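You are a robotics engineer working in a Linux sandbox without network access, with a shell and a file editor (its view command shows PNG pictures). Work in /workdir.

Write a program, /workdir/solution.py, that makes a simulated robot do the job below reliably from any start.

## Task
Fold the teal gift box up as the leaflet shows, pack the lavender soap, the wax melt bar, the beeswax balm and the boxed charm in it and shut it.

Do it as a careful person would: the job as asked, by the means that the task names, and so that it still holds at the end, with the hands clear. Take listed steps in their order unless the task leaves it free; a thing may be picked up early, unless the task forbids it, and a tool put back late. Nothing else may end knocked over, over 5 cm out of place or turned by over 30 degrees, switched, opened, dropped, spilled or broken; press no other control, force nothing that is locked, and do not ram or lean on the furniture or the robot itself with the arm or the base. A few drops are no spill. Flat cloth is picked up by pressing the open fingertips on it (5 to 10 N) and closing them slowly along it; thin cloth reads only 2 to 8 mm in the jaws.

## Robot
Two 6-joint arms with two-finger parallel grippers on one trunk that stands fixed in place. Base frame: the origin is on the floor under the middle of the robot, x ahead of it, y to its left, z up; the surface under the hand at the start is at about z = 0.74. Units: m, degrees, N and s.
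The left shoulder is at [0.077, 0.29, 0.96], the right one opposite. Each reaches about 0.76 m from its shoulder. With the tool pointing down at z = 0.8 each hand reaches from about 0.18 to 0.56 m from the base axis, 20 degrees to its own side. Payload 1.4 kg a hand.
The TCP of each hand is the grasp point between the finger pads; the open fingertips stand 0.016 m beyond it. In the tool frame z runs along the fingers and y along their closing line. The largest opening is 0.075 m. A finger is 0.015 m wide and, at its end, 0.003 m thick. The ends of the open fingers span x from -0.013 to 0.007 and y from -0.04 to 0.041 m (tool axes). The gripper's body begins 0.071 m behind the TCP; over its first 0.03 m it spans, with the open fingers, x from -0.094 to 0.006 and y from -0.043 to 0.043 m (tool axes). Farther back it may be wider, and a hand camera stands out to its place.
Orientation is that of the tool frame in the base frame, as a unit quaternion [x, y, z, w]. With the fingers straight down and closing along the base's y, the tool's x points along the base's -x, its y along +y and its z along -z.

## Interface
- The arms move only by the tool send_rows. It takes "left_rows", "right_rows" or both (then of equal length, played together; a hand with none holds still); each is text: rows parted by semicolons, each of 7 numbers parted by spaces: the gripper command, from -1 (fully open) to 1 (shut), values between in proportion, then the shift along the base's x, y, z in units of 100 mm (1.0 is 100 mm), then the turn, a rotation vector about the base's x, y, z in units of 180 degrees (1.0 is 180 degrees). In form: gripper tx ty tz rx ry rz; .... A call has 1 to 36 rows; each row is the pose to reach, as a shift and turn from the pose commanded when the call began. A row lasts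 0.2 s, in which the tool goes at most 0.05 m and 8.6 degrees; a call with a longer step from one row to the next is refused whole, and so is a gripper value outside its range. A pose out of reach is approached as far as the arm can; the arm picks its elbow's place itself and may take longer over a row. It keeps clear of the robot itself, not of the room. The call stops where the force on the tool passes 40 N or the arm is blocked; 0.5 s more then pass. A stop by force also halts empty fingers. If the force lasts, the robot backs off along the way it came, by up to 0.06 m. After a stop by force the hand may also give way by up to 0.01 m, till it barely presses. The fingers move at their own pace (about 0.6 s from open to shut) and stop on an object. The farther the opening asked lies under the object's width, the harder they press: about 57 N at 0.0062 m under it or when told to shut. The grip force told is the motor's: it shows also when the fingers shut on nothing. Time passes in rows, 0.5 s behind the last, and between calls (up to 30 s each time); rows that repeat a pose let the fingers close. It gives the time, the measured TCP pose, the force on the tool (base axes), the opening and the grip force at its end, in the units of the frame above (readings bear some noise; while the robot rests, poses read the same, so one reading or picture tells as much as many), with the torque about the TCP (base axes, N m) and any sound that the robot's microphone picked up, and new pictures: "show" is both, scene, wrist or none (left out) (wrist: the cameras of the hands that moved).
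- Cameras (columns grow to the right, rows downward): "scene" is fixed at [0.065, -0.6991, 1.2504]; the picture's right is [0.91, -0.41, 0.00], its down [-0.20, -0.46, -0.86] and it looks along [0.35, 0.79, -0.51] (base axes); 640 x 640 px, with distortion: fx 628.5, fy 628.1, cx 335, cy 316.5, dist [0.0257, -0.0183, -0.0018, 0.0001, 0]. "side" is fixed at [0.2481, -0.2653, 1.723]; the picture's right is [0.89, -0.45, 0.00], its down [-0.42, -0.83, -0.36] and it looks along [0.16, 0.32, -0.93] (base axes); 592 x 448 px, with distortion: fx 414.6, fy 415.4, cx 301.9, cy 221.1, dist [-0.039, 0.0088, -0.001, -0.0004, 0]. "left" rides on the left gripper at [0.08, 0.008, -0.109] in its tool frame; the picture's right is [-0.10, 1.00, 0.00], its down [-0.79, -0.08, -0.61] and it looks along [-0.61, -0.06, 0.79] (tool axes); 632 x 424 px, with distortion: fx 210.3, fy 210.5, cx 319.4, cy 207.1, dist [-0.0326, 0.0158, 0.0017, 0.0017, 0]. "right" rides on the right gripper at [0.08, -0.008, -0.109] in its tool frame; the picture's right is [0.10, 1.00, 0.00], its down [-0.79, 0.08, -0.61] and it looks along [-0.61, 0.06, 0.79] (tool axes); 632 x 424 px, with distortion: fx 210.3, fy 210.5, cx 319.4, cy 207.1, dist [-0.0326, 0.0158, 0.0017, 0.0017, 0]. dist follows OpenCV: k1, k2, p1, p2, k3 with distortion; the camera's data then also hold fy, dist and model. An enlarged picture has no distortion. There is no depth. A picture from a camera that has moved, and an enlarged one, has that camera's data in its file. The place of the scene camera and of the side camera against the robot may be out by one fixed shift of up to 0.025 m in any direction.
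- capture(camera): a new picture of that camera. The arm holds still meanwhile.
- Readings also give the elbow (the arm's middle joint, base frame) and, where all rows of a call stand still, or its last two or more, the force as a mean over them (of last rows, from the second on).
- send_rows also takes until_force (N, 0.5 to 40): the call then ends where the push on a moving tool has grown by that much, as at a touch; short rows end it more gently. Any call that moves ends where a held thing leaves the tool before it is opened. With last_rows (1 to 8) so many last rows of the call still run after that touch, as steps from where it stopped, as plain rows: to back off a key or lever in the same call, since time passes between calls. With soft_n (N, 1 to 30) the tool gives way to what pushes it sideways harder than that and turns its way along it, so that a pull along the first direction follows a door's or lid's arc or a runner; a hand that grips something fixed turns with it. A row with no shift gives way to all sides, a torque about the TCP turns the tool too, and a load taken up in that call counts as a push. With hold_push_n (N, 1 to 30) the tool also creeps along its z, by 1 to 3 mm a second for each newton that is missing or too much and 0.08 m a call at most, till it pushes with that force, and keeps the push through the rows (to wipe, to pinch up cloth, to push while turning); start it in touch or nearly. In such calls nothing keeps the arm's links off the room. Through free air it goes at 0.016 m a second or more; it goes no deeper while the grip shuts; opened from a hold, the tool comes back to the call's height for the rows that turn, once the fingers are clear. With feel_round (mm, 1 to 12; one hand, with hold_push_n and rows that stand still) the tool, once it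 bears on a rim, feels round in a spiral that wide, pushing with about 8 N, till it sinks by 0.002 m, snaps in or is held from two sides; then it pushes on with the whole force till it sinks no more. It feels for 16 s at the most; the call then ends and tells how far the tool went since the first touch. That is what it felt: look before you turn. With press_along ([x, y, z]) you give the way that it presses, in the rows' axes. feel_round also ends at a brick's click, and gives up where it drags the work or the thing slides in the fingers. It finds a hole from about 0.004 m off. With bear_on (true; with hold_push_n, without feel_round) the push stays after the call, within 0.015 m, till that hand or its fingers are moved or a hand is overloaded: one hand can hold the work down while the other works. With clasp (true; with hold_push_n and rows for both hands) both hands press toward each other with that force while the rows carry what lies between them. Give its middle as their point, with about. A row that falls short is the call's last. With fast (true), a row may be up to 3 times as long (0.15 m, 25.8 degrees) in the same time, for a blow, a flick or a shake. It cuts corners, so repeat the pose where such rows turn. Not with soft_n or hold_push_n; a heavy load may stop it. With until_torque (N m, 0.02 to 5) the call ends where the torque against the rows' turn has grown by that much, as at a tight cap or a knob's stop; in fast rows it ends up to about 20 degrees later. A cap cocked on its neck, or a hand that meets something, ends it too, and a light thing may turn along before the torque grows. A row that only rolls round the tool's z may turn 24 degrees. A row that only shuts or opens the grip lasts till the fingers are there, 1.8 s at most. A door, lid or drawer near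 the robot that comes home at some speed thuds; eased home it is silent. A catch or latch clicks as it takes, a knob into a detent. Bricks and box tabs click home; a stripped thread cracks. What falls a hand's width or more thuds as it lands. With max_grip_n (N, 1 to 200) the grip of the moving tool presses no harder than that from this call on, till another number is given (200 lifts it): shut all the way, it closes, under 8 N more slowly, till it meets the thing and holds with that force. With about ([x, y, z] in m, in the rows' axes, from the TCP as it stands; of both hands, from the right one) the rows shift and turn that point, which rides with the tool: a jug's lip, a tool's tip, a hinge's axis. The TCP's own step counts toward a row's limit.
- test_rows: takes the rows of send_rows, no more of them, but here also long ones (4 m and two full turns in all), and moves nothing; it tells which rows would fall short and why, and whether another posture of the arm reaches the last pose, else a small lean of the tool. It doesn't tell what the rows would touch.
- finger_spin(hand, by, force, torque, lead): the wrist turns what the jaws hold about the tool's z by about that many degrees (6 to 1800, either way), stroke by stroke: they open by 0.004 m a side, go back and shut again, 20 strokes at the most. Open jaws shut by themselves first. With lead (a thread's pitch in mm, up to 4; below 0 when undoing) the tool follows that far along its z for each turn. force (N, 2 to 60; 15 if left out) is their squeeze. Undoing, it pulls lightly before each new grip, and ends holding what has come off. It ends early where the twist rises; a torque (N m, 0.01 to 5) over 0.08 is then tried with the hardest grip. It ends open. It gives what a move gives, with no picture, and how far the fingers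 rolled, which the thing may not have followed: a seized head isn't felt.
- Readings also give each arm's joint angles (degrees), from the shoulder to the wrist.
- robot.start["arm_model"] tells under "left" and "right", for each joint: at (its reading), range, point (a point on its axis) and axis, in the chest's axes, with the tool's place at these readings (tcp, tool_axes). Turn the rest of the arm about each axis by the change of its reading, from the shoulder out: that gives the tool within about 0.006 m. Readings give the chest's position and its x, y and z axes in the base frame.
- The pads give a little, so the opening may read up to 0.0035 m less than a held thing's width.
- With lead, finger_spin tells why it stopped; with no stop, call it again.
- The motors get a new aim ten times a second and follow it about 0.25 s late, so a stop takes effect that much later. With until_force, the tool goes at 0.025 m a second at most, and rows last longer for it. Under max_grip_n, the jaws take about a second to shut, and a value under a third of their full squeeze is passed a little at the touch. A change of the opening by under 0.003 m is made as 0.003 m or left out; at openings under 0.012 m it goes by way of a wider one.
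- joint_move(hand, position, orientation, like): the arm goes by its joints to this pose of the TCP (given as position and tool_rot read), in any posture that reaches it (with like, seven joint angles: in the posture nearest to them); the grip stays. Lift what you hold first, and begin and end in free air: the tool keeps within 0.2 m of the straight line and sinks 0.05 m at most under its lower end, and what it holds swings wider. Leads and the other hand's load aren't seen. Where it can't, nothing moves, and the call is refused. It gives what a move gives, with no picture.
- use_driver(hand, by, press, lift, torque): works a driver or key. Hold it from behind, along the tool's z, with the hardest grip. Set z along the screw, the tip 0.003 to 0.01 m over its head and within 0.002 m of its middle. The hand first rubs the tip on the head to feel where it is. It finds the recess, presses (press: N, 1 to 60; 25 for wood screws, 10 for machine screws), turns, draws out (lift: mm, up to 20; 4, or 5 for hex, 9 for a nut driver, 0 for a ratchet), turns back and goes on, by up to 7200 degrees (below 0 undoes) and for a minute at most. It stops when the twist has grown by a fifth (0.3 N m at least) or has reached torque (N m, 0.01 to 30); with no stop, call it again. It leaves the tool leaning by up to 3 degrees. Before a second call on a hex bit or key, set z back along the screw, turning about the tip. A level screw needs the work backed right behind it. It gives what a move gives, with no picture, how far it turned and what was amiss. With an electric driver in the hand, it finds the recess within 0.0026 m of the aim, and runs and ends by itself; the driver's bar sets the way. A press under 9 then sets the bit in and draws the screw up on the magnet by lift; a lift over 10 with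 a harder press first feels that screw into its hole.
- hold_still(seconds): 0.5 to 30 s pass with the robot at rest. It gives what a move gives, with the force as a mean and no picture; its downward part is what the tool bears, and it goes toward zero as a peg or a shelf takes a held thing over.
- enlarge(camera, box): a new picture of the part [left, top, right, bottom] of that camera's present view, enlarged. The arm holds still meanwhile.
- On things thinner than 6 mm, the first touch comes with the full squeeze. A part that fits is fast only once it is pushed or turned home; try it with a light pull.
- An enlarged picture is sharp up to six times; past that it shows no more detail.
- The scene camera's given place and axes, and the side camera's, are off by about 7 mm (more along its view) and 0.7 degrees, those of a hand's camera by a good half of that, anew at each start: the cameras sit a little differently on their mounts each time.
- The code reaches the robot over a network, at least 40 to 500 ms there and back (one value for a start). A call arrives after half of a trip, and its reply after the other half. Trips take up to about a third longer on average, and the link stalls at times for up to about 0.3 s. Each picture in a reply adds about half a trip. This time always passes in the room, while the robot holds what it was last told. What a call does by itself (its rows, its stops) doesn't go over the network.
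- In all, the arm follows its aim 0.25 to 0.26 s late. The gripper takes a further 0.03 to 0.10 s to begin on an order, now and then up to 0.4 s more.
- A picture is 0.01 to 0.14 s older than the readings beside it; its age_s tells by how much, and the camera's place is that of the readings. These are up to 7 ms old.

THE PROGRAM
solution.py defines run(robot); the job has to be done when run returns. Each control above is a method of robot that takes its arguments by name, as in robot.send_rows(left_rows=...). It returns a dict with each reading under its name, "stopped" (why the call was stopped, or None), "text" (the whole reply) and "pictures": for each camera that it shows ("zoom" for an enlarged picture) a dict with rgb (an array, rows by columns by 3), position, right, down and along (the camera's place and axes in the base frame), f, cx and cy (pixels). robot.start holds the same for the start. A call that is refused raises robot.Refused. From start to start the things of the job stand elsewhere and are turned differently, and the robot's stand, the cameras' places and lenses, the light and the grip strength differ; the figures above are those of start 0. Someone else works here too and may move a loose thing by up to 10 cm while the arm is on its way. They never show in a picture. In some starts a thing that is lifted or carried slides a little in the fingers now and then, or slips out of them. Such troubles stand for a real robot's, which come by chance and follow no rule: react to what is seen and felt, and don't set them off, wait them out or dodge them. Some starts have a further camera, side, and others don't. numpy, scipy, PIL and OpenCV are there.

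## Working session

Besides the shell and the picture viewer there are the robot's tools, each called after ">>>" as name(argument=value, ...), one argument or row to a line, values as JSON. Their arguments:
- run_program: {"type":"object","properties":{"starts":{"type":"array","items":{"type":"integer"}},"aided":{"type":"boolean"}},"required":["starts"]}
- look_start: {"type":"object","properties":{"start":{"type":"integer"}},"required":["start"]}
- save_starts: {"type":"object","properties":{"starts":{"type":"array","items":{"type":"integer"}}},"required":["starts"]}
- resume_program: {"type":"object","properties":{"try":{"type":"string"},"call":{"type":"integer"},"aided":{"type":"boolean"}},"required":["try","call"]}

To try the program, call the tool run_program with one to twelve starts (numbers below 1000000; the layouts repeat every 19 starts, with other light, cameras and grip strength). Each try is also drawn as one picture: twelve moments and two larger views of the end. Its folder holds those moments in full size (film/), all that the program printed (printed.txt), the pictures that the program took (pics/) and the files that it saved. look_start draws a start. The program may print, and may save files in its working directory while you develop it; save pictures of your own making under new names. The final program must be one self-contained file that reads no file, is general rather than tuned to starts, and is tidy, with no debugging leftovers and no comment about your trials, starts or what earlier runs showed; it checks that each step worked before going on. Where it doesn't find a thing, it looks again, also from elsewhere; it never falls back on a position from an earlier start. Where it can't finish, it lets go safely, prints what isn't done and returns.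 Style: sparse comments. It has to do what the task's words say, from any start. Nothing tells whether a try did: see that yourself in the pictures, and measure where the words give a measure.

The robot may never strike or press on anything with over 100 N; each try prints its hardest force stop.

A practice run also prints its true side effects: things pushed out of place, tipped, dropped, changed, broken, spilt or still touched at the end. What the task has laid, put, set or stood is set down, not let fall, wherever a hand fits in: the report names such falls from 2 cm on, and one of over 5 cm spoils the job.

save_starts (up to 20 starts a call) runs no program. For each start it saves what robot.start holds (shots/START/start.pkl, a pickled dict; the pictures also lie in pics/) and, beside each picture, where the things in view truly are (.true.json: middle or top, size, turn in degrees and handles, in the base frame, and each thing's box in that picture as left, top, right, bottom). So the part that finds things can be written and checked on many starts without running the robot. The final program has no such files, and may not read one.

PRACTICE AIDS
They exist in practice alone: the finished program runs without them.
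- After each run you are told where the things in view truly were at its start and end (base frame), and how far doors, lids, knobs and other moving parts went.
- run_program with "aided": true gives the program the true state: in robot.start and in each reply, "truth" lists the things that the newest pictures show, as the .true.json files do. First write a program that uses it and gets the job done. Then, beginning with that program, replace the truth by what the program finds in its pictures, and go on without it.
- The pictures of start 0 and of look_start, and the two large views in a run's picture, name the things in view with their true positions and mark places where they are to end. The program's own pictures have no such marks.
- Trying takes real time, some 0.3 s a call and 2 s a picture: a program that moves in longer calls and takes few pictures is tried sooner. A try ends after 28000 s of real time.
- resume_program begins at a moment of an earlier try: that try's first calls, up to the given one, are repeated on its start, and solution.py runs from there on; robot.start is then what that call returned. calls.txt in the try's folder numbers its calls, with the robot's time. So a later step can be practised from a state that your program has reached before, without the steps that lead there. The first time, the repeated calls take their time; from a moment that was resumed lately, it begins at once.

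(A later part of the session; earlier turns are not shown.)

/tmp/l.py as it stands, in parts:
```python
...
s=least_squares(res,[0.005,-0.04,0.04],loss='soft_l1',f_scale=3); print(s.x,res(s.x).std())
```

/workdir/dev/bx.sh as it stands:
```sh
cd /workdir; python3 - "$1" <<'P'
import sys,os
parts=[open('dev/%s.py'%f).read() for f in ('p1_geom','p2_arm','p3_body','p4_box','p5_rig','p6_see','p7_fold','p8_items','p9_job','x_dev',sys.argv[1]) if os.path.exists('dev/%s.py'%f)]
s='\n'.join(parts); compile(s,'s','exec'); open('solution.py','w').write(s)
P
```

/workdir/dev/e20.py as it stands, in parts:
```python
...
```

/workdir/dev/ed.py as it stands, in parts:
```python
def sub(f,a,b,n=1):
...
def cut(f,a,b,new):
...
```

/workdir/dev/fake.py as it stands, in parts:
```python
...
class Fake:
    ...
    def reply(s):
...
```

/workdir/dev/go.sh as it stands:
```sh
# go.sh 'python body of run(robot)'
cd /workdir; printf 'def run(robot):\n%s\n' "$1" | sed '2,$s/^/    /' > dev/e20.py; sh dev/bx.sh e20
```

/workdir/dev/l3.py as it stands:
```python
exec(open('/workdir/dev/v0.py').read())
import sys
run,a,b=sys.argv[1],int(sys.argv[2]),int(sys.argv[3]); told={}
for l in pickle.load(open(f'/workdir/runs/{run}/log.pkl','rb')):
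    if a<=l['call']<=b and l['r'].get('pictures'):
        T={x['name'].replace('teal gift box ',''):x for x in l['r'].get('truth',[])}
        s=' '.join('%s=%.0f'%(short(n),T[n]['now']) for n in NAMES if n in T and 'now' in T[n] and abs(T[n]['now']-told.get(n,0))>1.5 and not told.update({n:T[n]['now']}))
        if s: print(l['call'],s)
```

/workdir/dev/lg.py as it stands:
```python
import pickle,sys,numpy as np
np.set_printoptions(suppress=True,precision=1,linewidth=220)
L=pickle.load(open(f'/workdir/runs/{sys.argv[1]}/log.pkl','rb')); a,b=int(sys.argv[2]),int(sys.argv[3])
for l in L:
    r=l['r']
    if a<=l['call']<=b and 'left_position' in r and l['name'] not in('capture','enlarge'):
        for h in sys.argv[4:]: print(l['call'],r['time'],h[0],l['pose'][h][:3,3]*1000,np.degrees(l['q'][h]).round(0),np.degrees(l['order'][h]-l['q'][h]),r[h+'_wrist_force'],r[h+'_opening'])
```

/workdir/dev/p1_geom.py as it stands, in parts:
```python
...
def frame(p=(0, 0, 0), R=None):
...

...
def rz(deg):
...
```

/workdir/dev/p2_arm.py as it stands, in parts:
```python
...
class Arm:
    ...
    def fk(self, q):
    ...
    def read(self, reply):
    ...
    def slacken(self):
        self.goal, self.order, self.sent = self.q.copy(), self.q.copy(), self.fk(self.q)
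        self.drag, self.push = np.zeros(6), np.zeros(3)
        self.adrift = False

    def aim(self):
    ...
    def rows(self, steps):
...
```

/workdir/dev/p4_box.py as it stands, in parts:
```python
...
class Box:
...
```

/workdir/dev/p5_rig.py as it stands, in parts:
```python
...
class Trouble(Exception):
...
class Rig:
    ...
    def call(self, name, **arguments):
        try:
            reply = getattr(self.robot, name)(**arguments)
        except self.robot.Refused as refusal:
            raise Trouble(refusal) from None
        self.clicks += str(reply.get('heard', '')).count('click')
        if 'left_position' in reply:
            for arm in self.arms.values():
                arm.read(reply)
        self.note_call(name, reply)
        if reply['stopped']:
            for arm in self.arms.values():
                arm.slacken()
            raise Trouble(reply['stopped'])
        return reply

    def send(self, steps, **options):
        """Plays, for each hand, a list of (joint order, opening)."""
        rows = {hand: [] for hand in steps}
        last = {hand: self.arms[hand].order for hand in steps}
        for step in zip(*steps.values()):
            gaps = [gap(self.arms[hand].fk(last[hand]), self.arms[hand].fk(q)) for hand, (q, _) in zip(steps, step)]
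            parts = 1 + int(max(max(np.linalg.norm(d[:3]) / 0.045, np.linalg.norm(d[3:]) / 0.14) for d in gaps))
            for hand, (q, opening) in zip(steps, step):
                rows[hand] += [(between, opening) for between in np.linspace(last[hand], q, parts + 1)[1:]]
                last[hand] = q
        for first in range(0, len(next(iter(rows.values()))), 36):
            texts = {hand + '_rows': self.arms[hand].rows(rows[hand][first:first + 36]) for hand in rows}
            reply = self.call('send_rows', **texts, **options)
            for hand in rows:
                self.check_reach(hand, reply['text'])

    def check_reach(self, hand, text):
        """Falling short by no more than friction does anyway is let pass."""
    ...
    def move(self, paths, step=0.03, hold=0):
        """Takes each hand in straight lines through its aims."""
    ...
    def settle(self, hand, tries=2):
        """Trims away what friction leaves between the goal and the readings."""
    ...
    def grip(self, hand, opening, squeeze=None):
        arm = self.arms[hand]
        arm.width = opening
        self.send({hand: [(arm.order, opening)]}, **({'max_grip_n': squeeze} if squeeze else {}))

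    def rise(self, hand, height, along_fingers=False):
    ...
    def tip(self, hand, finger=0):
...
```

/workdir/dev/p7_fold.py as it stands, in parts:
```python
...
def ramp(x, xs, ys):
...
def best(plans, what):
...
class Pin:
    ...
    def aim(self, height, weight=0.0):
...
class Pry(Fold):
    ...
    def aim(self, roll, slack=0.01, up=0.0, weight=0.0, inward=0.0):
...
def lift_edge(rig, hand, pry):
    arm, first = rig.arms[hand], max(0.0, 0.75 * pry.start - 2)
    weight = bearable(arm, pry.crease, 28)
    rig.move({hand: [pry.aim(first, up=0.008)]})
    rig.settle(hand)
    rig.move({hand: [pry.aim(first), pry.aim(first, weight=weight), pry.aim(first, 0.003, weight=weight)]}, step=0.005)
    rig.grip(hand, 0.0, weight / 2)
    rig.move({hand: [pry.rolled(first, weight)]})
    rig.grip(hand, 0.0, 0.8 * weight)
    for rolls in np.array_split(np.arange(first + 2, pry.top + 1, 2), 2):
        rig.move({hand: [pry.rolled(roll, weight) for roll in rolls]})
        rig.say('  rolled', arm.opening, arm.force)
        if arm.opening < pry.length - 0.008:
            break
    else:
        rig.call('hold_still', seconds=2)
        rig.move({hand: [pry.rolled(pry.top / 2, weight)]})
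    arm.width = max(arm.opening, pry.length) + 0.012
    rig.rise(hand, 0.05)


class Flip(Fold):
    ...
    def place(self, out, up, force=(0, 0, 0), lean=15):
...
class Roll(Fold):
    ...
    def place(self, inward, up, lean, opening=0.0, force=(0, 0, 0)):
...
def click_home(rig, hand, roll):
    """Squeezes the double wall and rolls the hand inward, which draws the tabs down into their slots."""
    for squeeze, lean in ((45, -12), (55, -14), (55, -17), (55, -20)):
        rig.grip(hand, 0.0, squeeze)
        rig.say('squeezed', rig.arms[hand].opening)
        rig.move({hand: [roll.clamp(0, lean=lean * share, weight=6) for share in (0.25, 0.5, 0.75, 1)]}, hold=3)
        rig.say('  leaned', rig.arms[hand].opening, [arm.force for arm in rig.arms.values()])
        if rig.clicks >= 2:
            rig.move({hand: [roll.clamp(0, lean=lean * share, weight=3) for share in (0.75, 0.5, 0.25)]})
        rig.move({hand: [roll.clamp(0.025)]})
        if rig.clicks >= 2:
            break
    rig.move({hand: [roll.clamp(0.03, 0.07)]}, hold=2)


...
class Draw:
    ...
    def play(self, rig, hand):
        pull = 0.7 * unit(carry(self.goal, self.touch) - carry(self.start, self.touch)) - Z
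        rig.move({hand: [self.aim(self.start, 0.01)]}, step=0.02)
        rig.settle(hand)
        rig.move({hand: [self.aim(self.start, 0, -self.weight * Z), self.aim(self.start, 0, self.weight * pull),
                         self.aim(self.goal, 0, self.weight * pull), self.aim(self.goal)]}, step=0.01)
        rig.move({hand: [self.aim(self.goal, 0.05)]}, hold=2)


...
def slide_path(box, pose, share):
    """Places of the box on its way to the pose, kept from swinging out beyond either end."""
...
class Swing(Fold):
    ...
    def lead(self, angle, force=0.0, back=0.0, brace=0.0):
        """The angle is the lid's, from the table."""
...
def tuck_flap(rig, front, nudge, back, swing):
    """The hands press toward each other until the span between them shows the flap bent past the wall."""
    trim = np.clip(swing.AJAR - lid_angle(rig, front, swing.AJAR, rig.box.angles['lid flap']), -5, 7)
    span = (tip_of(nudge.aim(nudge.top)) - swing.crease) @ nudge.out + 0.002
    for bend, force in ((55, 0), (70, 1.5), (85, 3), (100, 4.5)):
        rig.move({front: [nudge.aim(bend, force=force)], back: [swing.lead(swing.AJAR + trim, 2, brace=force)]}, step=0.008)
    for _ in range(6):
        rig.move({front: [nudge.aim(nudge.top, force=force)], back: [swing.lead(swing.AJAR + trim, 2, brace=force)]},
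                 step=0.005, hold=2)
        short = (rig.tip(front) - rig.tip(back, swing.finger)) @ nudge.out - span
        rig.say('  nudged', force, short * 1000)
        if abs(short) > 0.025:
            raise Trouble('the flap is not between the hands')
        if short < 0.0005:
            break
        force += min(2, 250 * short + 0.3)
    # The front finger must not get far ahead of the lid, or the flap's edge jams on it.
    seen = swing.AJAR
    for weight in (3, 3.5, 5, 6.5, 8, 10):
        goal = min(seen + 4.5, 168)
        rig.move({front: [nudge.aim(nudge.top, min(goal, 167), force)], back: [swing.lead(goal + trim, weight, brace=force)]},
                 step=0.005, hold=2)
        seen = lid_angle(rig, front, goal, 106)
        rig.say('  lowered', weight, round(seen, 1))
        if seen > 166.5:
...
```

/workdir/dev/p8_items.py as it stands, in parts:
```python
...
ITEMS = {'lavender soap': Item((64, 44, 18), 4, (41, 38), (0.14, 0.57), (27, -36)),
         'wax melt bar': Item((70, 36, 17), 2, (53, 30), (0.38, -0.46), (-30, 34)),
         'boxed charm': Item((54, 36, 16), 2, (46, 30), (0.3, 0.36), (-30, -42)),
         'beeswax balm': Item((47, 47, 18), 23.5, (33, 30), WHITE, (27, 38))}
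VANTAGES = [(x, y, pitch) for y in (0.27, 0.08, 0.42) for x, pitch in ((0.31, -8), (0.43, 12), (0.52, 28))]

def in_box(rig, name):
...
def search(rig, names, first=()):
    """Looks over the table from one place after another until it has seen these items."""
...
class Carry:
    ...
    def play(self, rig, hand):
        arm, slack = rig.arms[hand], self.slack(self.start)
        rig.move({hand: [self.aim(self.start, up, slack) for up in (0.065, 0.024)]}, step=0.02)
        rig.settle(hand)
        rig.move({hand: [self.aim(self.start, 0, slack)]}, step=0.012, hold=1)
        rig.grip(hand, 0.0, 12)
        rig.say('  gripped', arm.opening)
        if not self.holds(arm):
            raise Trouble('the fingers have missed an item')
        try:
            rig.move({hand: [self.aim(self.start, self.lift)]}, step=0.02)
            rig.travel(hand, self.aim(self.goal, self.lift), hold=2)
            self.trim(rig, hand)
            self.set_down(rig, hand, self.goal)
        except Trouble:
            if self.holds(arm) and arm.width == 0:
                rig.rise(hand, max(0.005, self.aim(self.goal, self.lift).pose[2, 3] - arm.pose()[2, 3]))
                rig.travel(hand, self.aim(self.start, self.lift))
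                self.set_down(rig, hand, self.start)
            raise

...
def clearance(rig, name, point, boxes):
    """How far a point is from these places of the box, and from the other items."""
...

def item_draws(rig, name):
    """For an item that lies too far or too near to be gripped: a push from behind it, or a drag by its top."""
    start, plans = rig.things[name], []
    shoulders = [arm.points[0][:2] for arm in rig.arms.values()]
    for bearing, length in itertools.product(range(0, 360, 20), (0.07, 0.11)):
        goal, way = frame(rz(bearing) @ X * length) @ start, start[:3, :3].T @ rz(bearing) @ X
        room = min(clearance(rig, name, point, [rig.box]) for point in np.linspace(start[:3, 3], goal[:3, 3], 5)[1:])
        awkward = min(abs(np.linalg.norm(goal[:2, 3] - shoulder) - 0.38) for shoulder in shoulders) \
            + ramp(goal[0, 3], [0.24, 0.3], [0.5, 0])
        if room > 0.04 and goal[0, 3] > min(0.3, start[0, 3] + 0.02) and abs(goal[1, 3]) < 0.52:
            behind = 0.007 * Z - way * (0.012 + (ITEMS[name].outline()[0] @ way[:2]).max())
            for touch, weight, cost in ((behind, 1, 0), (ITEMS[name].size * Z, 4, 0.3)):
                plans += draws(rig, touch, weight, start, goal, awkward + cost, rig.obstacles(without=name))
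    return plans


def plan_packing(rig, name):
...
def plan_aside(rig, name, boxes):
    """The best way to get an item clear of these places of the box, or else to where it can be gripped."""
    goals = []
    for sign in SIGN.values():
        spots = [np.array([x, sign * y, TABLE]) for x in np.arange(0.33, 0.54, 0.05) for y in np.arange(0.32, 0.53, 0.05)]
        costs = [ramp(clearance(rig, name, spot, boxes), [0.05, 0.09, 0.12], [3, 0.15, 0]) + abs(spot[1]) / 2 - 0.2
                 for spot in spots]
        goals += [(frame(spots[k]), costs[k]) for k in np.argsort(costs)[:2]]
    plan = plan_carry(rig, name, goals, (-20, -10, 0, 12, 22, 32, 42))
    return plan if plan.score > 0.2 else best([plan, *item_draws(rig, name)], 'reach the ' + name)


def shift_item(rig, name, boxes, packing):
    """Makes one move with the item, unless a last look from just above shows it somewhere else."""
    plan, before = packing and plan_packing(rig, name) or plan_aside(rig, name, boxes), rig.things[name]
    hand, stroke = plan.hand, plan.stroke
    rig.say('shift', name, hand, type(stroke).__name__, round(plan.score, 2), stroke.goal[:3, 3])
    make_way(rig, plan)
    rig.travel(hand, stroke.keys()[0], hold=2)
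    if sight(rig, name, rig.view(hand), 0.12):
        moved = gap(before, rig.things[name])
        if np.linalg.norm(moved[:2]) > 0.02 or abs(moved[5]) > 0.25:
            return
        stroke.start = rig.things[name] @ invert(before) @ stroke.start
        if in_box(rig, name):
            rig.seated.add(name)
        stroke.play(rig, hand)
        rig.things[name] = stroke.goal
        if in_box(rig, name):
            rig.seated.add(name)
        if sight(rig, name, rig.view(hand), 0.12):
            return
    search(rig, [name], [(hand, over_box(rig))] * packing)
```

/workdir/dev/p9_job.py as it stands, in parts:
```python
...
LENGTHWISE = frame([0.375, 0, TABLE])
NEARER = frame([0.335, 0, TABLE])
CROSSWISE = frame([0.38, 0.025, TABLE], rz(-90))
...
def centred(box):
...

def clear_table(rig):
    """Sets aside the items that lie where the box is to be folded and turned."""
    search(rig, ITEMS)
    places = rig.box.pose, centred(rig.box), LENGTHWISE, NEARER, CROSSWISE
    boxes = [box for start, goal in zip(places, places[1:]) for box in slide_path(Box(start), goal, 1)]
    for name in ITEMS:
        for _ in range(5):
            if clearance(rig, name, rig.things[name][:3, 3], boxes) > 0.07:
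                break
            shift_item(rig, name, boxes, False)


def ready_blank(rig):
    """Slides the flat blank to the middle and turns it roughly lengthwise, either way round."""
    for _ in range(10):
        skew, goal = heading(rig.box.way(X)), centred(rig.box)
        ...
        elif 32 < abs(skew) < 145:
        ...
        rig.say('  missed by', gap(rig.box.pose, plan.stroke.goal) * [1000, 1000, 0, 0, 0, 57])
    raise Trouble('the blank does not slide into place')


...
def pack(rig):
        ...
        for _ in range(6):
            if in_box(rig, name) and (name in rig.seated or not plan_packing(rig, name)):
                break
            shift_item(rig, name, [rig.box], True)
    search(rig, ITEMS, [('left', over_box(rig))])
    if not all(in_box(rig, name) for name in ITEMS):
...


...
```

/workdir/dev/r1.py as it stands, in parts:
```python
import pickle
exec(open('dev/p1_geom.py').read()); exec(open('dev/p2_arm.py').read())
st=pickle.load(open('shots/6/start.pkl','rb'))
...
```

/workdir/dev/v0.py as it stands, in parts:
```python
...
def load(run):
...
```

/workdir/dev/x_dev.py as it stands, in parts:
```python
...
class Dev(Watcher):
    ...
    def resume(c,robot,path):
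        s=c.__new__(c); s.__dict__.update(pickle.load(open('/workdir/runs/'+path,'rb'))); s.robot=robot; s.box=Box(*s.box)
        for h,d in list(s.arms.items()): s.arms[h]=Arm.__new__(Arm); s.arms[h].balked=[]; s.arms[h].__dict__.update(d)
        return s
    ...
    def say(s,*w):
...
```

```bash
cd /workdir; sed -n '425,428p;465,468p;514,516p' runs/082_start63/calls.txt | cut -c1-200; python3 dev/lg.py 082_start63 423 428 left | cut -c1-140;  python3 dev/lg.py 082_start63 464 468 left | cut -c1-140; python3 dev/lg.py 082_start63 513 516 left | cut -c1-140; python3 dev/lg.py 082_start63 753 758 left | cut -c1-140; python3 dev/lg.py 082_start57 99 102 left | cut -c1-140; python3 dev/lg.py 082_start62 113 116 right | cut -c1-140; python3 dev/lg.py 082_start62 517 519 right left | cut -c1-140
```

```text
425 867.3 s send_rows
426 868.8 s send_rows
427 870.9 s send_rows
428 871.0 s capture
465 961.7 s send_rows
466 964.3 s send_rows
467 964.4 s capture
468 965.7 s send_rows
514 1071.6 s send_rows
515 1073.3 s send_rows
516 1074.5 s send_rows
423 859.3 l [385.1 203.8 757.9] [ -1.  41. 115.  18.  53.   9.] [ 0.5 -0.9  0.4 -0.9 -0.3  1.2] [1.9, 1.5, -1.3] 0.0
424 865.6 l [388.   92.8 788.8] [ 22.  36. 107.  25.  75.  30.] [-0.1  2.4  1.4  1.9  4.5 -0.8] [0.5, -0.8, 7.2] 0.0465
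425 867.3 l [387.9  85.8 774.3] [28. 41. 99. 34. 88. 32.] [ 0.1  2.2 -0.5  2.7  3.8  0.3] [-3.2, 1.6, 5.0] 0.0465
426 868.8 l [390.4  82.1 770.8] [31. 43. 94. 39. 94. 33.] [-0.9  0.1  1.   0.3  1.7 -1.2] [1.0, -3.3, 0.3] 0.0402
427 870.9 l [389.7  90.2 768.7] [30. 43. 95. 39. 95. 33.] [-0.4  0.1  0.4  0.1  0.8 -0.6] [-0.5, -0.7, 1.5] 0.0192
464 960.2 l [375.1  86.4 780.7] [ 25.  35. 109.  24.  78.  33.] [ 1.   1.9 -0.9  0.1  1.3  1.4] [-3.7, 4.0, 4.3] 0.0381
465 961.7 l [375.5  83.  773.2] [ 29.  39. 102.  33.  88.  35.] [ 0.8  1.5 -1.  -0.5  0.5  1.3] [-3.6, 3.4, 3.4] 0.0384
466 964.3 l [376.6  92.3 768.7] [31. 41. 98. 38. 95. 36.] [-0.5 -0.8  0.8 -0.6  1.  -1.2] [-0.6, -0.3, 1.1] 0.0192
468 965.7 l [376.2  91.8 768.8] [31. 41. 98. 38. 95. 36.] [  0.8 -10.4  -2.9  12.    0.4   1.2] [-0.2, -0.1, 0.8] 0.0192
513 1070.1 l [373.6  88.9 779.8] [ 29.  26. 130.  -5.  90.  36.] [ 1.4  1.8 -0.6  2.3 -0.   0.1] [-1.6, 4.0, 3.7] 0.0381
514 1071.6 l [372.5  84.8 772.2] [ 34.  29. 124.   4. 100.  36.] [ 0.9  1.6 -1.2  1.1 -0.3 -0. ] [-2.3, 3.7, 2.9] 0.0384
515 1073.3 l [374.9  94.1 766.3] [ 36.  31. 120.   9. 107.  35.] [-0.6 -0.9  0.8 -1.3  0.4 -1.2] [0.1, -2.1, 1.3] 0.0198
516 1074.5 l [374.4  93.7 766.4] [ 36.  31. 120.   9. 107.  35.] [-0.7 -0.8  0.7 -1.3  0.4 -1.2] [-2.6, 0.9, 4.4] 0.0198
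753 1612.5 l [376.6  86.1 779.6] [ 32.  25. 134. -13.  96.  39.] [ 1.2  1.9 -0.6  2.4 -1.7 -0.1] [-1.7, 5.7, 5.7] 0.0372
754 1614.0 l [374.3  82.3 770.2] [ 37.  28. 127.  -3. 106.  38.] [ 0.9  1.4 -0.8  0.4 -1.2 -0.1] [-0.9, 3.9, 2.7] 0.0372
755 1615.8 l [376.8  91.6 765.4] [ 38.  30. 125.   1. 113.  36.] [-0.7 -0.8  0.7 -1.7 -0.5 -1.1] [0.6, -2.9, 0.3] 0.0201
756 1616.8 l [376.9  91.6 765.3] [ 38.  30. 125.   1. 112.  36.] [-0.7 -0.8  0.7 -1.6 -0.5 -1. ] [0.4, -1.9, 0.9] 0.0201
757 1618.3 l [376.7  95.7 765.3] [ 38.  30. 125.   2. 113.  36.] [-0.3 -0.6  0.4 -1.8 -0.6 -0.7] [0.1, -1.1, 1.5] 0.0087
758 1620.6 l [374.8  94.1 764.4] [ 41.  34. 117.  14. 121.  37.] [ 1.1  3.9 -1.2  0.8  0.4 -0.8] [-7.5, 11.9, 12.2] 0.0135
99 160.4 l [363.6  32.9 766.5] [ 47.  45.  93.  45.  89. -85.] [-0.4  1.   0.4 -1.4 -0.8 -0.7] [0.5, -1.1, 0.4] 0.0
100 161.6 l [368.3  26.6 767.2] [ 47.  45.  92.  44.  89. -85.] [-0.4 -1.1 -0.6 -0.6 -0.5 -0.7] [-1.5, 0.8, -1.1] 0.0
101 162.8 l [367.7  28.5 767.6] [ 47.  45.  92.  44.  89. -86.] [-0.4 -1.3 -0.6  0.4  0.6 -0.4] [-0.7, 0.6, -2.1] 0.0
102 164.2 l [366.4  28.  758.4] [ 47.  46.  93.  43.  89. -86.] [ -5.   10.  -18.3   9.1   0.6  -4.7] [-1.1, -0.3, 2.3] 0.0
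113 205.8 r [315.4 -22.3 767.3] [ 41.  38. 105.  37.  91.  88.] [ 0.5  0.7  1.  -2.2 -0.6  0.5] [0.6, -0.9, 0.1] 0.0
114 207.2 r [319.1 -16.9 767.7] [ 42.  38. 105.  36.  91.  88.] [ 0.5 -1.2  1.2 -1.2 -0.6  0.2] [2.7, 0.6, -1.1] 0.0
115 208.5 r [317.8 -17.8 766.1] [ 42.  38. 105.  35.  91.  88.] [ 0.4 -1.5  0.9 -0.7 -0.5 -0.7] [3.2, 2.3, -0.7] 0.0
116 209.8 r [316.7 -20.9 758.8] [ 41.  39. 105.  35.  91.  87.] [-9.8  5.3 -8.7  3.4 -0.8 -9.8] [0.0, 0.0, 1.2] 0.0
517 1049.8 r [371.7 -17.7 756.2] [ 28.  39. 119.  -0.  69.  84.] [ 0.2  4.8  2.   4.6  7.7 -1.2] [0.9, -1.2, 15.1] 0.0
517 1049.8 l [389.1  95.4 762. ] [31. 46. 91. 41. 95. 29.] [-0.4 -1.6  0.6 -0.3 -0.  -0.7] [3.3, -2.0, -0.1] 0.0084
518 1052.1 r [373.3 -17.9 759.3] [ 28.  39. 119.   0.  68.  84.] [ 0.5  5.2  2.   4.6  8.1 -1.2] [-0.2, -4.3, 18.7] 0.0
518 1052.1 l [389.8  90.4 773.8] [ 34.  52.  78.  56. 104.  32.] [ 1.4  4.1 -0.1 -2.4  3.5  1.7] [-7.7, 11.2, 10.8] 0.0108
519 1053.1 r [375.8 -17.  760.2] [ 28.  39. 119.  -1.  68.  84.] [ 0.6  5.1  2.1  5.3  8.3 -1.2] [-0.5, -1.3, 2.8] 0.0
519 1053.1 l [391.5  92.1 767. ] [ 34.  52.  80.  54. 104.  32.] [ -4.1  -7.2  12.  -12.5  -9.3  -4.1] [-3.7, 2.5, 0.2] 0.0168
```

```bash
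cd /workdir; python3 dev/lg.py 082_start63 426 430 right | cut -c1-140; python3 - <<'P'
import pickle
L=pickle.load(open('/workdir/runs/082_start63/log.pkl','rb'))
for l in L:
    if l['call'] in (427,): print(l['r']['stopped']); print([k for k in l['r'] if not k.startswith(('left','right'))])
P
grep -B12 -A3 "does not go down" runs/082_start61/out.txt | cut -c1-130;  grep -B7 "wing has not" runs/082_start59/out.txt | cut -c1-130; grep -B5 -A12 "not seen where" runs/082_start63/out.txt | cut -c1-130
```

```text
426 868.8 r [374.3 -18.8 753. ] [ 28.  43. 113.   8.  68.  80.] [ 0.5  7.5  3.   6.2 12.4 -1.3] [-2.7, -3.2, 26.1] 0.0
427 870.9 r [378.6 -14.8 759.5] [ 27.  42. 113.   7.  67.  80.] [ 0.6  5.2  1.9  4.   8.5 -0.8] [-0.3, -2.3, 4.8] 0.0
429 873.0 r [379.   -7.2 770.6] [ 28.  42. 112.   6.  65.  80.] [-0.   0.7  0.1  0.8  2.7 -0. ] [-0.8, -0.8, 3.2] 0.0
430 874.9 r [372.8 -48.5 826.4] [ 23.  29. 116.  17.  64.  75.] [-0.3 -1.1  0.7  0.3 -1.8 -0.1] [2.7, 1.5, -1.8] 0.0
stopped in row 3 (left hand): the held thing left the tool; the commanded pose is now the measured one
['stopped', 'text', 'time', 'chest position', 'chest axes', 'stopped in row 3 (left hand)', 'truth', 'pictures']
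560  look l 170/180 [-4  0  0] ld=79/81 lfp=106/73
560   lowered 3 165.7
562  look l 171/180 [-7 -1  0] ld=79/81 lfp=106/73
562   lowered 3.5 165.3
564  look l 171/180 [-8 -1  0] ld=78/81 lfp=106/73
564   lowered 5 165.2
566  look l 171/180 [-8 -1  0] ld=78/81 lfp=106/73
566   lowered 6.5 165.2
568  look l 171/180 [-8 -1  0] ld=78/81 lfp=106/72
568   lowered 8 165.3
570  look l 171/180 [-7 -1  0] ld=79/81 lfp=106/71
570   lowered 10 165.4
Mishap: the lid does not go down
571 mishap [0.384, 0.022, 0.741] -179.0 0 fwl=89 wtp=83 iwl=95 bwl=85 ld=81 lfp=71 lfer=89 lber=89 rfer=89 rber=89
591  look l 427/460 [ 3 -3  0] bwl=50/52 ld=50/49 lfp=109/53
591  look l 282/308 [ 2 -2  1] bwl=54/52 ld=42/49 lfp=60/53
301  look l 118/122 [  0 -10   0] 
pry left lid wing left 0.95 (0, 1, 22) pin 0.62 21 [130. -68.] [ 0.35  0.35 -0.87]
305  look r 128/131 [  0 -11   0] 
309  look l 117/120 [  0 -10   0] 
317   rolled 0.0456 [-2.5 10.9 20. ]
318   rolled 0.0036 [ 1.9  5.6 16.3]
320  look l 100/102 [-1 -8  0] llwg=3/2
Mishap: the left lid wing has not stayed folded
149  look l 219/227 [3 4 0] lse=95/95
149 haul left left side 0.93
152  look l 129/139 [2 3 0] 
154   grip 0.0024
158  look l FAILED
Mishap: the box is not seen where it should be
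159 mishap [0.374, -0.004, 0.742] -90.0 0 lse=94 lfer=-42 lber=-42
178  look l 298/310 [ 9  0 -1] lse=94/95 lfer=-39/-43 lber=-40/-43 rse=1/0 rfer=1/0 rber=-1/0
178  look l 365/368 [5 2 0] lse=95/95 lfer=-39/-43 lber=-40/-43 rse=-0/0 rfer=-1/0 rber=-0/0
178  look r 274/278 [7 4 0] lse=97/95 lfer=-43/-43 lber=-42/-43 rse=1/0 rfer=-1/0 rber=-2/0
178  look r 361/367 [ 6  3 -1] lse=103/95 lfer=-48/-43 lber=-49/-43 rse=-1/0 rfer=0/0 rber=0/0
180  look l 318/328 [ 5  3 -1] lse=94/95 lfer=-39/-43 lber=-41/-43 rse=1/0 rfer=-0/0 rber=-0/0
183  look r 278/285 [ 5  3 -1] lse=97/95 lfer=-45/-43 lber=-42/-43 rse=-0/0 rfer=0/0 rber=-0/0
184  look l 275/277  
184  look l 365/368  
184  look r 273/276  
184  look r 360/366  
184  look l 315/325  
```

```bash
cd /workdir; sed -n '/checkpoint pack/,/does not go down/p' runs/082_start61/out.txt | head -14 | cut -c1-130; python3 dev/l3.py 082_start61 535 562; python3 dev/lg.py 082_start61 538 561 left right | cut -c1-130; sed -n '/does not go down/,$p' runs/082_start61/out.txt | grep -v " look .* \(bwl.*\)\?$" | cut -c1-130 | tail -14
```

```text
checkpoint pack call 532 t 1242.8
536  look l 264/278 [-1  1  0] 
540 shut left 1.0 ('front wall', 108, 0, 1, 8) ('back wall', 180, 0, -1, 8)
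548  look l 190/204 [-1  1  1] ld=69/67 lfp=55/59 rber=89/96
553   nudged 4.5 2.8944940610075296
554   nudged 5.523623515251883 2.2985941253466646
555   nudged 6.3982720465885485 1.8057933669661796
556   nudged 7.149720388330094 1.3732343492550703
557   nudged 7.793028975643861 1.17651753268333
558   nudged 8.387158358814695 0.7244459868303854
560  look l 170/180 [-4  0  0] ld=79/81 lfp=106/73
560   lowered 3 165.7
562  look l 171/180 [-7 -1  0] ld=79/81 lfp=106/73
562   lowered 3.5 165.3
536 fwl=90 wtp=80 iwl=99 lfp=59 lse=90 lfer=90 lber=88 rse=90 rfer=90 rber=96
548 wtp=84 iwl=96 bwl=91 ld=67 lber=90 rlwg=102
560 bwl=86 ld=81 lfp=73 rber=89
538 1263.3 l [382.3 109.4 802.7] [ 15.  30. 119.  12.  57.  23.] [ 0.5  0.9 -0.9  0.5  0.5 -0.3] [-1.7, 1.2, 1.5] 0.0141
538 1263.3 r [ 331.9 -300.   928.2] [ -0.   8. 108.  61.  90.   1.] [-0.2  0.2  1.3 -0.7 -0.6 -0.9] [-0.3, 0.7, 0.8] 0.0749
539 1264.9 l [382.3 107.6 803.9] [ 15.  30. 119.  12.  57.  24.] [ 0.3 -1.2 -1.1  0.5  0.5  0.1] [0.3, 0.8, -2.0] 0.011
539 1264.9 r [ 331.8 -300.   928.2] [ -0.   8. 108.  61.  90.   1.] [-0.2  0.2  1.3 -0.7 -0.6 -0.9] [-0.7, 0.7, 1.4] 0.0749
540 1267.3 l [384.7 106.9 796. ] [ 15.  31. 119.  10.  57.  24.] [ 0.7  3.   1.7  1.   4.7 -0.7] [-0.6, 2.8, 12.0] 0.0103
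540 1267.3 r [ 331.7 -300.   928. ] [ -0.   8. 108.  61.  90.   1.] [-0.2  0.2  1.3 -0.7 -0.6 -0.9] [-0.5, -0.2, 0.2] 0.0749
541 1273.0 l [384.8 106.7 795.9] [ 15.  31. 119.  10.  57.  24.] [ 0.7  3.   1.7  1.1  4.8 -0.4] [-1.1, 3.1, 13.4] 0.0091
541 1273.0 r [ 331.4 -299.4  927.7] [ -0.   8. 108.  61.  89.   1.] [-0.3  0.2  1.2 -0.7 -0.4 -0.6] [0.4, 0.5, 0.2] 0.0
542 1275.4 l [384.7 106.6 796. ] [ 15.  31. 119.  10.  57.  24.] [ 0.7  3.   1.7  1.1  4.8 -0.4] [-0.2, 2.3, 12.8] 0.0091
542 1275.4 r [ 382.7 -261.5  829.3] [-12.  28. 115.  35.  50.  -8.] [-0.2  1.1  0.8 -1.4 -1.7 -0.3] [0.0, 1.5, 0.9] 0.0
543 1280.5 l [384.7 106.6 796. ] [ 15.  31. 119.  10.  57.  24.] [ 0.7  3.   1.7  1.1  4.8 -0.4] [-0.3, 2.1, 13.1] 0.0091
543 1280.5 r [385.4 -12.8 913.2] [32. 23. 97. 35. 72. 39.] [ 0.8  1.3 -1.5  1.   0.9  1. ] [-3.8, -3.9, 0.1] 0.0
544 1284.1 l [384.7 106.9 796. ] [ 15.  31. 119.  10.  57.  24.] [ 0.7  3.   1.7  1.   4.8 -0.3] [0.2, 0.7, 12.1] 0.0091
544 1284.1 r [383.5 -41.2 827.7] [ 29.  28. 110.  18.  70.  35.] [ 0.   2.1  1.  -0.9  1.2 -0.2] [-0.3, 0.1, 3.2] 0.0749
545 1286.5 l [385.8 149.1 805.4] [  9.  29. 119.  15.  56.  17.] [-0.3 -1.6  0.7  1.1 -1.  -1.3] [3.0, -0.5, -0.7] 0.0171
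545 1286.5 r [383.9 -40.8 826.7] [ 29.  28. 110.  18.  70.  35.] [-0.   1.9  0.9 -0.6  1.1 -0.2] [-0.9, -0.7, 1.9] 0.0749
546 1287.9 l [387.4 144.5 838.9] [ 11.  23. 116.  23.  60.  18.] [ 0.3 -0.9 -1.   1.7  1.2  0.6] [0.3, 1.4, -1.6] 0.0
546 1287.9 r [383.8 -40.9 826.5] [ 29.  28. 110.  18.  71.  35.] [-0.   1.9  0.9 -0.6  1.1 -0.2] [-0.3, -0.1, 3.0] 0.0749
547 1290.1 l [385.2 146.5 837.9] [ 11.  23. 116.  24.  61.  18.] [ 0.3 -0.9 -1.   0.8  0.5  0.3] [0.4, 0.9, -2.8] 0.0
547 1290.1 r [382.7 -33.9 809.6] [ 30.  31. 110.  16.  73.  36.] [ 0.5  1.7 -0.9 -0.5  1.1  0.5] [-2.9, -3.5, 1.3] 0.0749
549 1293.0 l [382.8 113.3 835.5] [ 16.  25. 115.  22.  62.  23.] [ 0.4  0.9 -0.7 -1.3  0.6  1.1] [-3.3, 1.6, 0.6] 0.0
549 1293.0 r [382.6 -32.5 804.9] [ 30.  32. 109.  15.  73.  37.] [ 0.4  1.5 -0.2 -0.5  1.1  0.1] [-3.2, -2.5, 2.5] 0.0749
550 1294.3 l [384.2 110.2 830.5] [ 17.  25. 115.  21.  63.  24.] [ 0.8  1.2  0.8 -1.7 -0.   1. ] [0.9, 2.4, 1.8] 0.0
550 1294.3 r [382.3 -31.4 803.6] [ 30.  32. 109.  15.  72.  37.] [ 0.6  1.1 -0.2 -1.3  0.3  0.4] [-3.4, -3.3, 1.7] 0.0749
551 1295.7 l [383.8 102.4 824.5] [ 18.  26. 115.  19.  63.  25.] [ 0.8  1.1  0.6 -1.5 -1.   1. ] [-0.4, 1.4, 2.3] 0.0
551 1295.7 r [383.8 -26.1 804.9] [ 31.  32. 109.  14.  72.  37.] [ 0.5  1.  -0.4 -1.2 -0.7  0.6] [-1.1, -2.3, 1.3] 0.0749
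552 1296.8 l [383.5  99.7 823.3] [ 18.  27. 115.  19.  63.  26.] [ 1.8  1.5 -0.8 -2.9 -2.3  1.6] [-2.9, 6.6, 3.2] 0.0
552 1296.8 r [383.9 -25.9 804.8] [ 31.  32. 109.  14.  72.  37.] [ 0.8  0.9 -0.5 -2.1 -1.7  0.9] [-1.8, -5.7, 2.2] 0.0749
553 1298.3 l [383.9  98.9 823.2] [ 19.  27. 115.  19.  64.  26.] [ 2.1  1.4 -1.2 -3.8 -2.9  1.9] [-4.9, 9.5, 4.5] 0.0
553 1298.3 r [384.  -26.1 804.7] [ 31.  32. 109.  14.  72.  37.] [ 0.8  0.9 -0.5 -2.1 -1.8  0.9] [-2.8, -4.8, 3.3] 0.0749
554 1299.9 l [384.   98.5 823.4] [ 19.  27. 114.  19.  64.  26.] [ 2.2  1.4 -1.2 -4.2 -3.6  2.1] [-3.2, 10.9, 4.2] 0.0
554 1299.9 r [384.  -25.9 805.1] [ 31.  32. 109.  14.  73.  37.] [ 1.   0.9 -0.6 -2.9 -2.5  1. ] [-0.6, -5.9, 2.9] 0.0749
555 1301.5 l [384.1  98.  823.6] [ 19.  27. 114.  19.  64.  26.] [ 2.4  1.4 -1.2 -4.6 -4.2  2.2] [-3.8, 10.5, 4.5] 0.0
555 1301.5 r [384.2 -25.9 805. ] [ 31.  32. 109.  14.  72.  37.] [ 1.2  0.8 -0.7 -3.4 -3.1  1.2] [-1.4, -7.3, 3.1] 0.0749
556 1303.0 l [384.1  97.7 823.6] [ 19.  27. 114.  19.  64.  26.] [ 2.5  1.4 -1.3 -4.9 -4.7  2.3] [-3.1, 11.2, 4.3] 0.0
556 1303.0 r [384.2 -25.8 805. ] [ 31.  32. 109.  14.  72.  37.] [ 1.4  0.8 -0.8 -3.9 -3.5  1.4] [-1.9, -8.2, 1.5] 0.0749
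557 1304.7 l [384.2  97.5 823.6] [ 19.  27. 114.  19.  64.  26.] [ 2.7  1.3 -1.3 -5.  -5.2  2.5] [-2.1, 10.7, 3.3] 0.0
557 1304.7 r [384.2 -25.8 805.1] [ 31.  32. 109.  14.  72.  37.] [ 1.6  0.7 -0.9 -4.3 -4.   1.5] [-1.4, -7.8, 2.3] 0.0749
558 1306.3 l [384.3  97.1 823.7] [ 19.  27. 114.  19.  64.  26.] [ 2.7  1.3 -1.4 -5.3 -5.6  2.5] [-3.3, 12.4, 4.2] 0.0
558 1306.3 r [384.3 -25.7 805.1] [ 31.  32. 109.  14.  72.  37.] [ 1.7  0.7 -0.9 -4.7 -4.4  1.7] [-1.5, -8.9, 2.1] 0.0749
559 1308.4 l [384.4  96.8 822.2] [ 19.  27. 115.  18.  63.  26.] [ 2.3  2.4  0.5 -7.2 -6.4  1.7] [-1.4, 12.9, 11.6] 0.0
559 1308.4 r [384.1 -25.6 804.4] [ 31.  32. 109.  14.  72.  37.] [ 1.9  1.6  0.3 -5.6 -4.3  1.8] [1.1, -7.9, 5.7] 0.0749
561 1311.4 l [384.5  97.6 820.9] [ 18.  27. 115.  18.  62.  26.] [ 2.8  2.8  0.7 -8.1 -6.4  1.7] [-2.5, 15.6, 14.0] 0.0
561 1311.4 r [383.6 -25.8 803.6] [ 31.  32. 109.  14.  72.  37.] [ 1.9  2.3  0.4 -6.1 -4.   1.7] [-0.3, -9.4, 8.9] 0.0749
Mishap: the lid does not go down
571 mishap [0.384, 0.022, 0.741] -179.0 0 fwl=89 wtp=83 iwl=95 bwl=85 ld=81 lfp=71 lfer=89 lber=89 rfer=89 rber=89
595 studied 5 bwl=50/52 ld=49/49 lfp=54/53
603 shut left 1.0 ('front wall', 108, 0, 1, 8) ('back wall', 180, 0, -1, 8)
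611  look l 194/209 [-4  3  1] ld=74/76 lfp=54/53
616   nudged 4.5 -1.7816763577503114
618  look l 169/178 [-6  1  0] ld=78/80 lfp=106/102
618   lowered 3 164.5
620  look l 161/170 [-6  2  1] ld=80/83 lfp=106/103
620   lowered 3.5 167.7
621 tucked [0.381, 0.035, 0.741] -179.0 0 ld=83 lfp=103
645 studied 6 bwl=88/87 ld=89/93 lfp=87/87
checkpoint shut_lid call 645 t 1521.3
647 end [0.381, 0.036, 0.741] -179.0 0 fwl=89 wtp=83 iwl=95 bwl=87 ld=92 lfp=86 lse=90 rse=90 rfer=89 rber=89 rlwg=101
```

```bash
cd /workdir; cat > /tmp/a.py <<'P'
import pickle,glob,re,sys
import numpy as np
np.set_printoptions(suppress=True,precision=0,linewidth=200)
for d in sorted(glob.glob('runs/08[12]_start*')):
    lines=open(d+'/out.txt').read().split('\n')
    k=[i for i,l in enumerate(lines) if 'nudged' in l]
    if not k or d.endswith('081_start30'): continue
    look=lines[k[0]-1]; c=int(look.split()[0]); n=int(lines[k[0]].split()[0])
    L={l['call']:l for l in pickle.load(open(d+'/log.pkl','rb'))}
    def T(c): return {x['name'].replace('teal gift box ',''):x for x in L[c]['r'].get('truth',[])}
    c2=next(j for j in range(n,n+20) if L[j]['name']=='capture')
    by=next(T(j)['teal gift box']['centre'][1] for j in range(c2,c2+40) if 'teal gift box' in T(j))
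    p=lambda h,j:(L[j]['pose'][h][1:3,3]-[by,0.74])*1000
    a=lambda c:[round(T(c)[n]['now']) for n in ('back wall','lid','lid flap') if n in T(c)]
    print(d[5:].replace('start',''),re.search(r'ld=(\d+)',look)[1],a(c),'L',np.r_[[p('left',j) for j in range(n-4,n+1)]].T.round().astype(int).tolist(),'R',p('right',c),p('right',n),lines[k[0]].split()[-1][:4],a(c2))
P
python3 /tmp/a.py
```

```text
081_38 72 [91, 71, 57] L [[88, 85, 79, 71, 69], [97, 91, 86, 83, 83]] R [-57.  69.] [-51.  69.] -3.0 [86, 82, 107]
081_39 72 [91, 71, 58] L [[92, 87, 81, 75, 72], [95, 91, 84, 84, 83]] R [-54.  67.] [-49.  68.] -1.7 [86, 82, 103]
081_40 72 [91, 70, 57] L [[82, 77, 72, 64, 61], [96, 91, 85, 84, 84]] R [-63.  69.] [-57.  70.] -4.3 [89, 77, 111]
081_41 73 [91, 72, 59] L [[96, 88, 83, 77, 73], [96, 92, 86, 84, 84]] R [-52.  67.] [-45.  68.] -3.6 [86, 82, 100]
081_43 76 [91, 74, 59] L [[99, 94, 88, 83, 82], [97, 90, 88, 85, 85]] R [-48.  66.] [-43.  68.] 2.79 [89, 76, 88]
081_49 73 [91, 71, 58] L [[93, 88, 82, 74, 70], [94, 90, 84, 81, 81]] R [-54.  68.] [-48.  69.] -3.5 [88, 77, 108]
081_50 73 [91, 71, 59] L [[94, 88, 83, 76, 73], [96, 90, 85, 82, 81]] R [-52.  68.] [-46.  68.] -2.6 [87, 79, 101]
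081_54 73 [91, 71, 59] L [[95, 88, 84, 78, 75], [96, 90, 85, 83, 82]] R [-51.  69.] [-46.  69.] -1.1 [89, 77, 103]
081_56 74 [91, 72, 58] L [[86, 81, 76, 70, 67], [95, 91, 87, 85, 83]] R [-61.  67.] [-55.  68.] -0.9 [86, 83, 103]
082_30 71 [91, 70, 58] L [[93, 88, 82, 74, 69], [98, 91, 87, 84, 83]] R [-53.  69.] [-49.  70.] -4.3 [87, 78, 107]
082_57 73 [91, 71, 59] L [[92, 86, 80, 73, 69], [96, 89, 85, 83, 82]] R [-53.  69.] [-51.  70.] -2.1 [86, 79, 103]
082_58 73 [91, 72, 58] L [[93, 89, 81, 74, 70], [95, 88, 84, 81, 82]] R [-52.  67.] [-50.  70.] -2.0 [86, 80, 104]
082_59 74 [91, 72, 59] L [[83, 78, 72, 64, 61], [95, 92, 85, 84, 84]] R [-64.  68.] [-61.  70.] -0.8 [86, 80, 106]
082_61 69 [91, 67, 59] L [[91, 88, 80, 78, 77], [96, 90, 84, 83, 83]] R [-56.  70.] [-48.  65.] 2.89 [86, 81, 73]
082_62 73 [91, 72, 59] L [[99, 93, 88, 81, 77], [96, 93, 88, 84, 85]] R [-48.  67.] [-46.  70.] 0.11 [86, 79, 103]
082_63 75 [91, 74, 57] L [[96, 92, 85, 77, 71], [96, 89, 85, 83, 83]] R [-50.  67.] [-50.  72.] -2.0 [87, 78, 107]
082_64 73 [91, 71, 58] L [[89, 84, 76, 70, 66], [96, 90, 85, 82, 82]] R [-58.  68.] [-55.  69.] -1.6 [86, 80, 99]
082_65 72 [91, 70, 58] L [[91, 87, 81, 74, 70], [97, 91, 85, 83, 83]] R [-54.  69.] [-49.  69.] -3.8 [89, 77, 108]
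```

```bash
cd /workdir; cat > /tmp/e.py <<'P'
exec(open('/workdir/dev/ed.py').read())
sub('p2_arm.py',"        self.adrift = False\n","        self.adrift = self.laden = False\n")
sub('p5_rig.py',"""        if reply['stopped']:
            for arm""","""        # Card that the fingers only guide may come free of them; the robot stops for that, too.
        harmless = name == 'send_rows' and not any(arm.laden for arm in self.arms.values())
        if reply['stopped'] and not (harmless and 'left the tool' in reply['stopped']):
            for arm""")
sub('p5_rig.py',"""            for hand in rows:
                self.check_reach(hand, reply['text'])
""","""            if reply['stopped']:
                return self.go_on(rows, first + int(re.search(r'row (\\d+)', reply['stopped'])[1]) - 1, options)
            for hand in rows:
                self.check_reach(hand, reply['text'])

    def go_on(self, rows, done, options):
        \"\"\"Plays what is left of the rows after a stop, which has set both hands' commands to where they are.\"\"\"
        count = len(next(iter(rows.values())))
        rest = {hand: rows.get(hand, [(arm.order, arm.width)] * count)[min(done, count - 1):]
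                for hand, arm in self.arms.items()}
        for arm in self.arms.values():
            arm.order, arm.sent = arm.q, arm.fk(arm.q)
        self.send(rest, **options)
""")
sub('p5_rig.py',"""        arm.width = opening
        self.send({hand: [(arm.order, opening)]}, **({'max_grip_n': squeeze} if squeeze else {}))
""","""        arm.width, arm.laden = opening, False
        self.send({hand: [(arm.order, opening)]}, **({'max_grip_n': squeeze} if squeeze else {}))

    def seize(self, hand, squeeze):
        \"\"\"Shuts the fingers on something that has to stay in them.\"\"\"
        self.grip(hand, 0.0, squeeze)
        self.arms[hand].laden = True
""")
sub('p7_fold.py',"""    rig.grip(hand, 0.0, squeeze)
    rig.say('  grip'""","""    rig.seize(hand, squeeze)
    rig.say('  grip'""")
sub('p8_items.py',"rig.grip(hand, 0.0, 12)","rig.seize(hand, 12)")
sub('p7_fold.py',"""        rig.settle(hand)
        rig.move({hand: [self.aim(self.start, 0, -self.weight * Z), self.aim(self.start, 0, self.weight * pull),
""","""        rig.settle(hand)
        rig.move({hand: [self.aim(self.start), self.aim(self.start, 0, -self.weight * Z)]}, step=0.004)
        rig.move({hand: [self.aim(self.start, 0, self.weight * pull),
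""")
sub('p7_fold.py',"""self.weight * pull),
                         self.aim(self.goal, 0, self.weight * pull), self.aim(self.goal)]}, step=0.01)""","""self.weight * pull), self.aim(self.goal, 0, self.weight * pull),
                         self.aim(self.goal)]}, step=0.01)""")
cut('p7_fold.py',"    for bend, force in ((55, 0), (70, 1.5)","    # The front finger must not","""    # If the lid is too low, the flap's edge meets the wall.
    for force, raised in ((4.5, 1.5), (5.5, 4), (6.5, 6), (8, 6)):
        for bend, share in ((55, 0), (70, 0.33), (85, 0.67), (100, 1), (nudge.top, 1)):
            rig.move({front: [nudge.aim(bend, force=share * force)],
                      back: [swing.lead(swing.AJAR + trim - raised, 2, brace=share * force)]},
                     step=0.008, hold=2 * (bend == nudge.top))
        short = (rig.tip(front) - rig.tip(back, swing.finger)) @ nudge.out - span
        rig.say('  nudged', force, short * 1000)
        if abs(short) > 0.025:
            raise Trouble('the flap is not between the hands')
        if short < 0.001:
            break
    else:
        raise Trouble('the flap does not pass the wall')
""")
sub('p8_items.py',"for x, pitch in ((0.31, -8), (0.43, 12), (0.52, 28))]","for x, pitch in ((0.31, -8), (0.43, 12), (0.52, 28))] \\\n    + [(0.63, 0.3, 40), (0.6, 0.1, 40)]")
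cut('p8_items.py',"def item_draws","            behind = 0.007",'''def awkwardness(rig, place):
    """How far a place on the table is from where a hand grips best."""
    reaches = np.array([np.linalg.norm(place[:2, 3] - arm.points[0][:2]) for arm in rig.arms.values()])
    return np.abs(reaches - 0.38).min() + ramp(place[0, 3], [0.18, 0.3], [0.9, 0])


def item_draws(rig, name):
    """For an item that lies too far or too near to be gripped: a push from behind it, or a drag by its top."""
    start, plans = rig.things[name], []
    for bearing, length in itertools.product(range(0, 360, 20), (0.07, 0.11)):
        goal, way = frame(rz(bearing) @ X * length) @ start, start[:3, :3].T @ rz(bearing) @ X
        room = min(clearance(rig, name, point, [rig.box]) for point in np.linspace(start[:3, 3], goal[:3, 3], 5)[1:])
        awkward = awkwardness(rig, goal)
        if room > 0.04 and awkward < max(0.15, awkwardness(rig, start) - 0.015) and abs(goal[1, 3]) < 0.52:
''')
sub('p8_items.py','''or else to where it can be gripped."""''','''or else to where it can be gripped; None if none."""''')
sub('p8_items.py',"""    return plan if plan.score > 0.2 else best([plan, *item_draws(rig, name)], 'reach the ' + name)
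""","""    if plan.score < 0.2:
        plan = max([plan, *item_draws(rig, name)], key=lambda plan: plan.score)
    return plan if plan.score > -0.3 else None
""")
cut('p8_items.py',"def shift_item","    rig.say('shift'",'''def shift_item(rig, name, plan, packing=False):
    """Makes one move with the item, unless a last look from just above shows it somewhere else."""
    hand, stroke, before = plan.hand, plan.stroke, rig.things[name]
''')
cut('p9_job.py',"def clear_table","def ready_blank",'''def make_room(rig):
    """Sets aside the items that lie where the box is to be folded and turned, as far as they can be got at yet."""
    places = rig.box.pose, centred(rig.box), LENGTHWISE, NEARER, CROSSWISE
    boxes = [box for start, goal in zip(places, places[1:]) for box in slide_path(Box(start), goal, 1)]
    for name in ITEMS:
        for _ in range(5):
            plan = clearance(rig, name, rig.things[name][:3, 3], boxes) < 0.07 and plan_aside(rig, name, boxes)
            if not plan:
                break
            shift_item(rig, name, plan)


def clear_table(rig):
    search(rig, ITEMS)
    make_room(rig)


''')
sub('p9_job.py',"    raise Trouble('the blank does not slide","        make_room(rig)\n    raise Trouble('the blank does not slide")
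sub('p9_job.py',"""            if in_box(rig, name) and (name in rig.seated or not plan_packing(rig, name)):
                break
            shift_item(rig, name, [rig.box], True)
""","""            inside = in_box(rig, name)
            if inside and name in rig.seated:
                break
            plan = plan_packing(rig, name) or not inside and plan_aside(rig, name, [rig.box])
            if not plan:
                break
            shift_item(rig, name, plan, True)
""")
sub('x_dev.py',"s.arms[h].balked=[];","s.arms[h].balked=[]; s.arms[h].laden=False;",0)
P
python3 /tmp/e.py; sh dev/bx.sh e16; timeout 550 python3 dev/fake.py 3 3 2>&1 | tail -18 | cut -c1-150
```

```text
===== 3
14 shift lavender soap left Carry 0.95 [0.33 0.47 0.74]
24 shift wax melt bar left Carry 0.87 [0.53 0.47 0.74]
34 shift boxed charm right Carry 0.9 [ 0.33 -0.42  0.74]
44 shift beeswax balm left Draw 0.62 [ 0.62 -0.04  0.74]
50 shift beeswax balm right Carry 0.67 [ 0.53 -0.42  0.74]
61 slide left 1.0 [0.06 0.   0.  ] [-0.1  -0.18  0.    0.    0.    0.  ]
pry left side right 1.0 (0, -1, 8) pin 0.79 22 [105. -65.] [ 0.08 -0.15 -0.98]
left side right 1.0 (0, -1, 8) pin 0.94 22 [  0. -25.] [-0.11 -0.07 -0.99]
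pry right side right 1.0 (0, -1, 8) pin 0.81 21 [105.  65.] [-0.06 -0.34 -0.94]
right side right 1.0 (0, -1, 8) pin 0.93 22 [ 0. 25.] [ 0.05 -0.17 -0.98]
time 322.9000000000002 147 31
```

```bash
cd /workdir; grep "checkpoint pack" runs/081_start43/out.txt; sh dev/go.sh "import glob
t=robot.start['time']
for p,a,b in (('082_start63/fold_wings.pkl',5,6),('082_start61/pack.pkl',9,10),('081_start43/pack.pkl',9,10)):
    if abs(pickle.load(open('/workdir/runs/'+p,'rb'))['time']-t)<1: run_steps(Dev.resume(robot,p),a,b)"
```

```text
checkpoint pack call 699 t 1515.6
```

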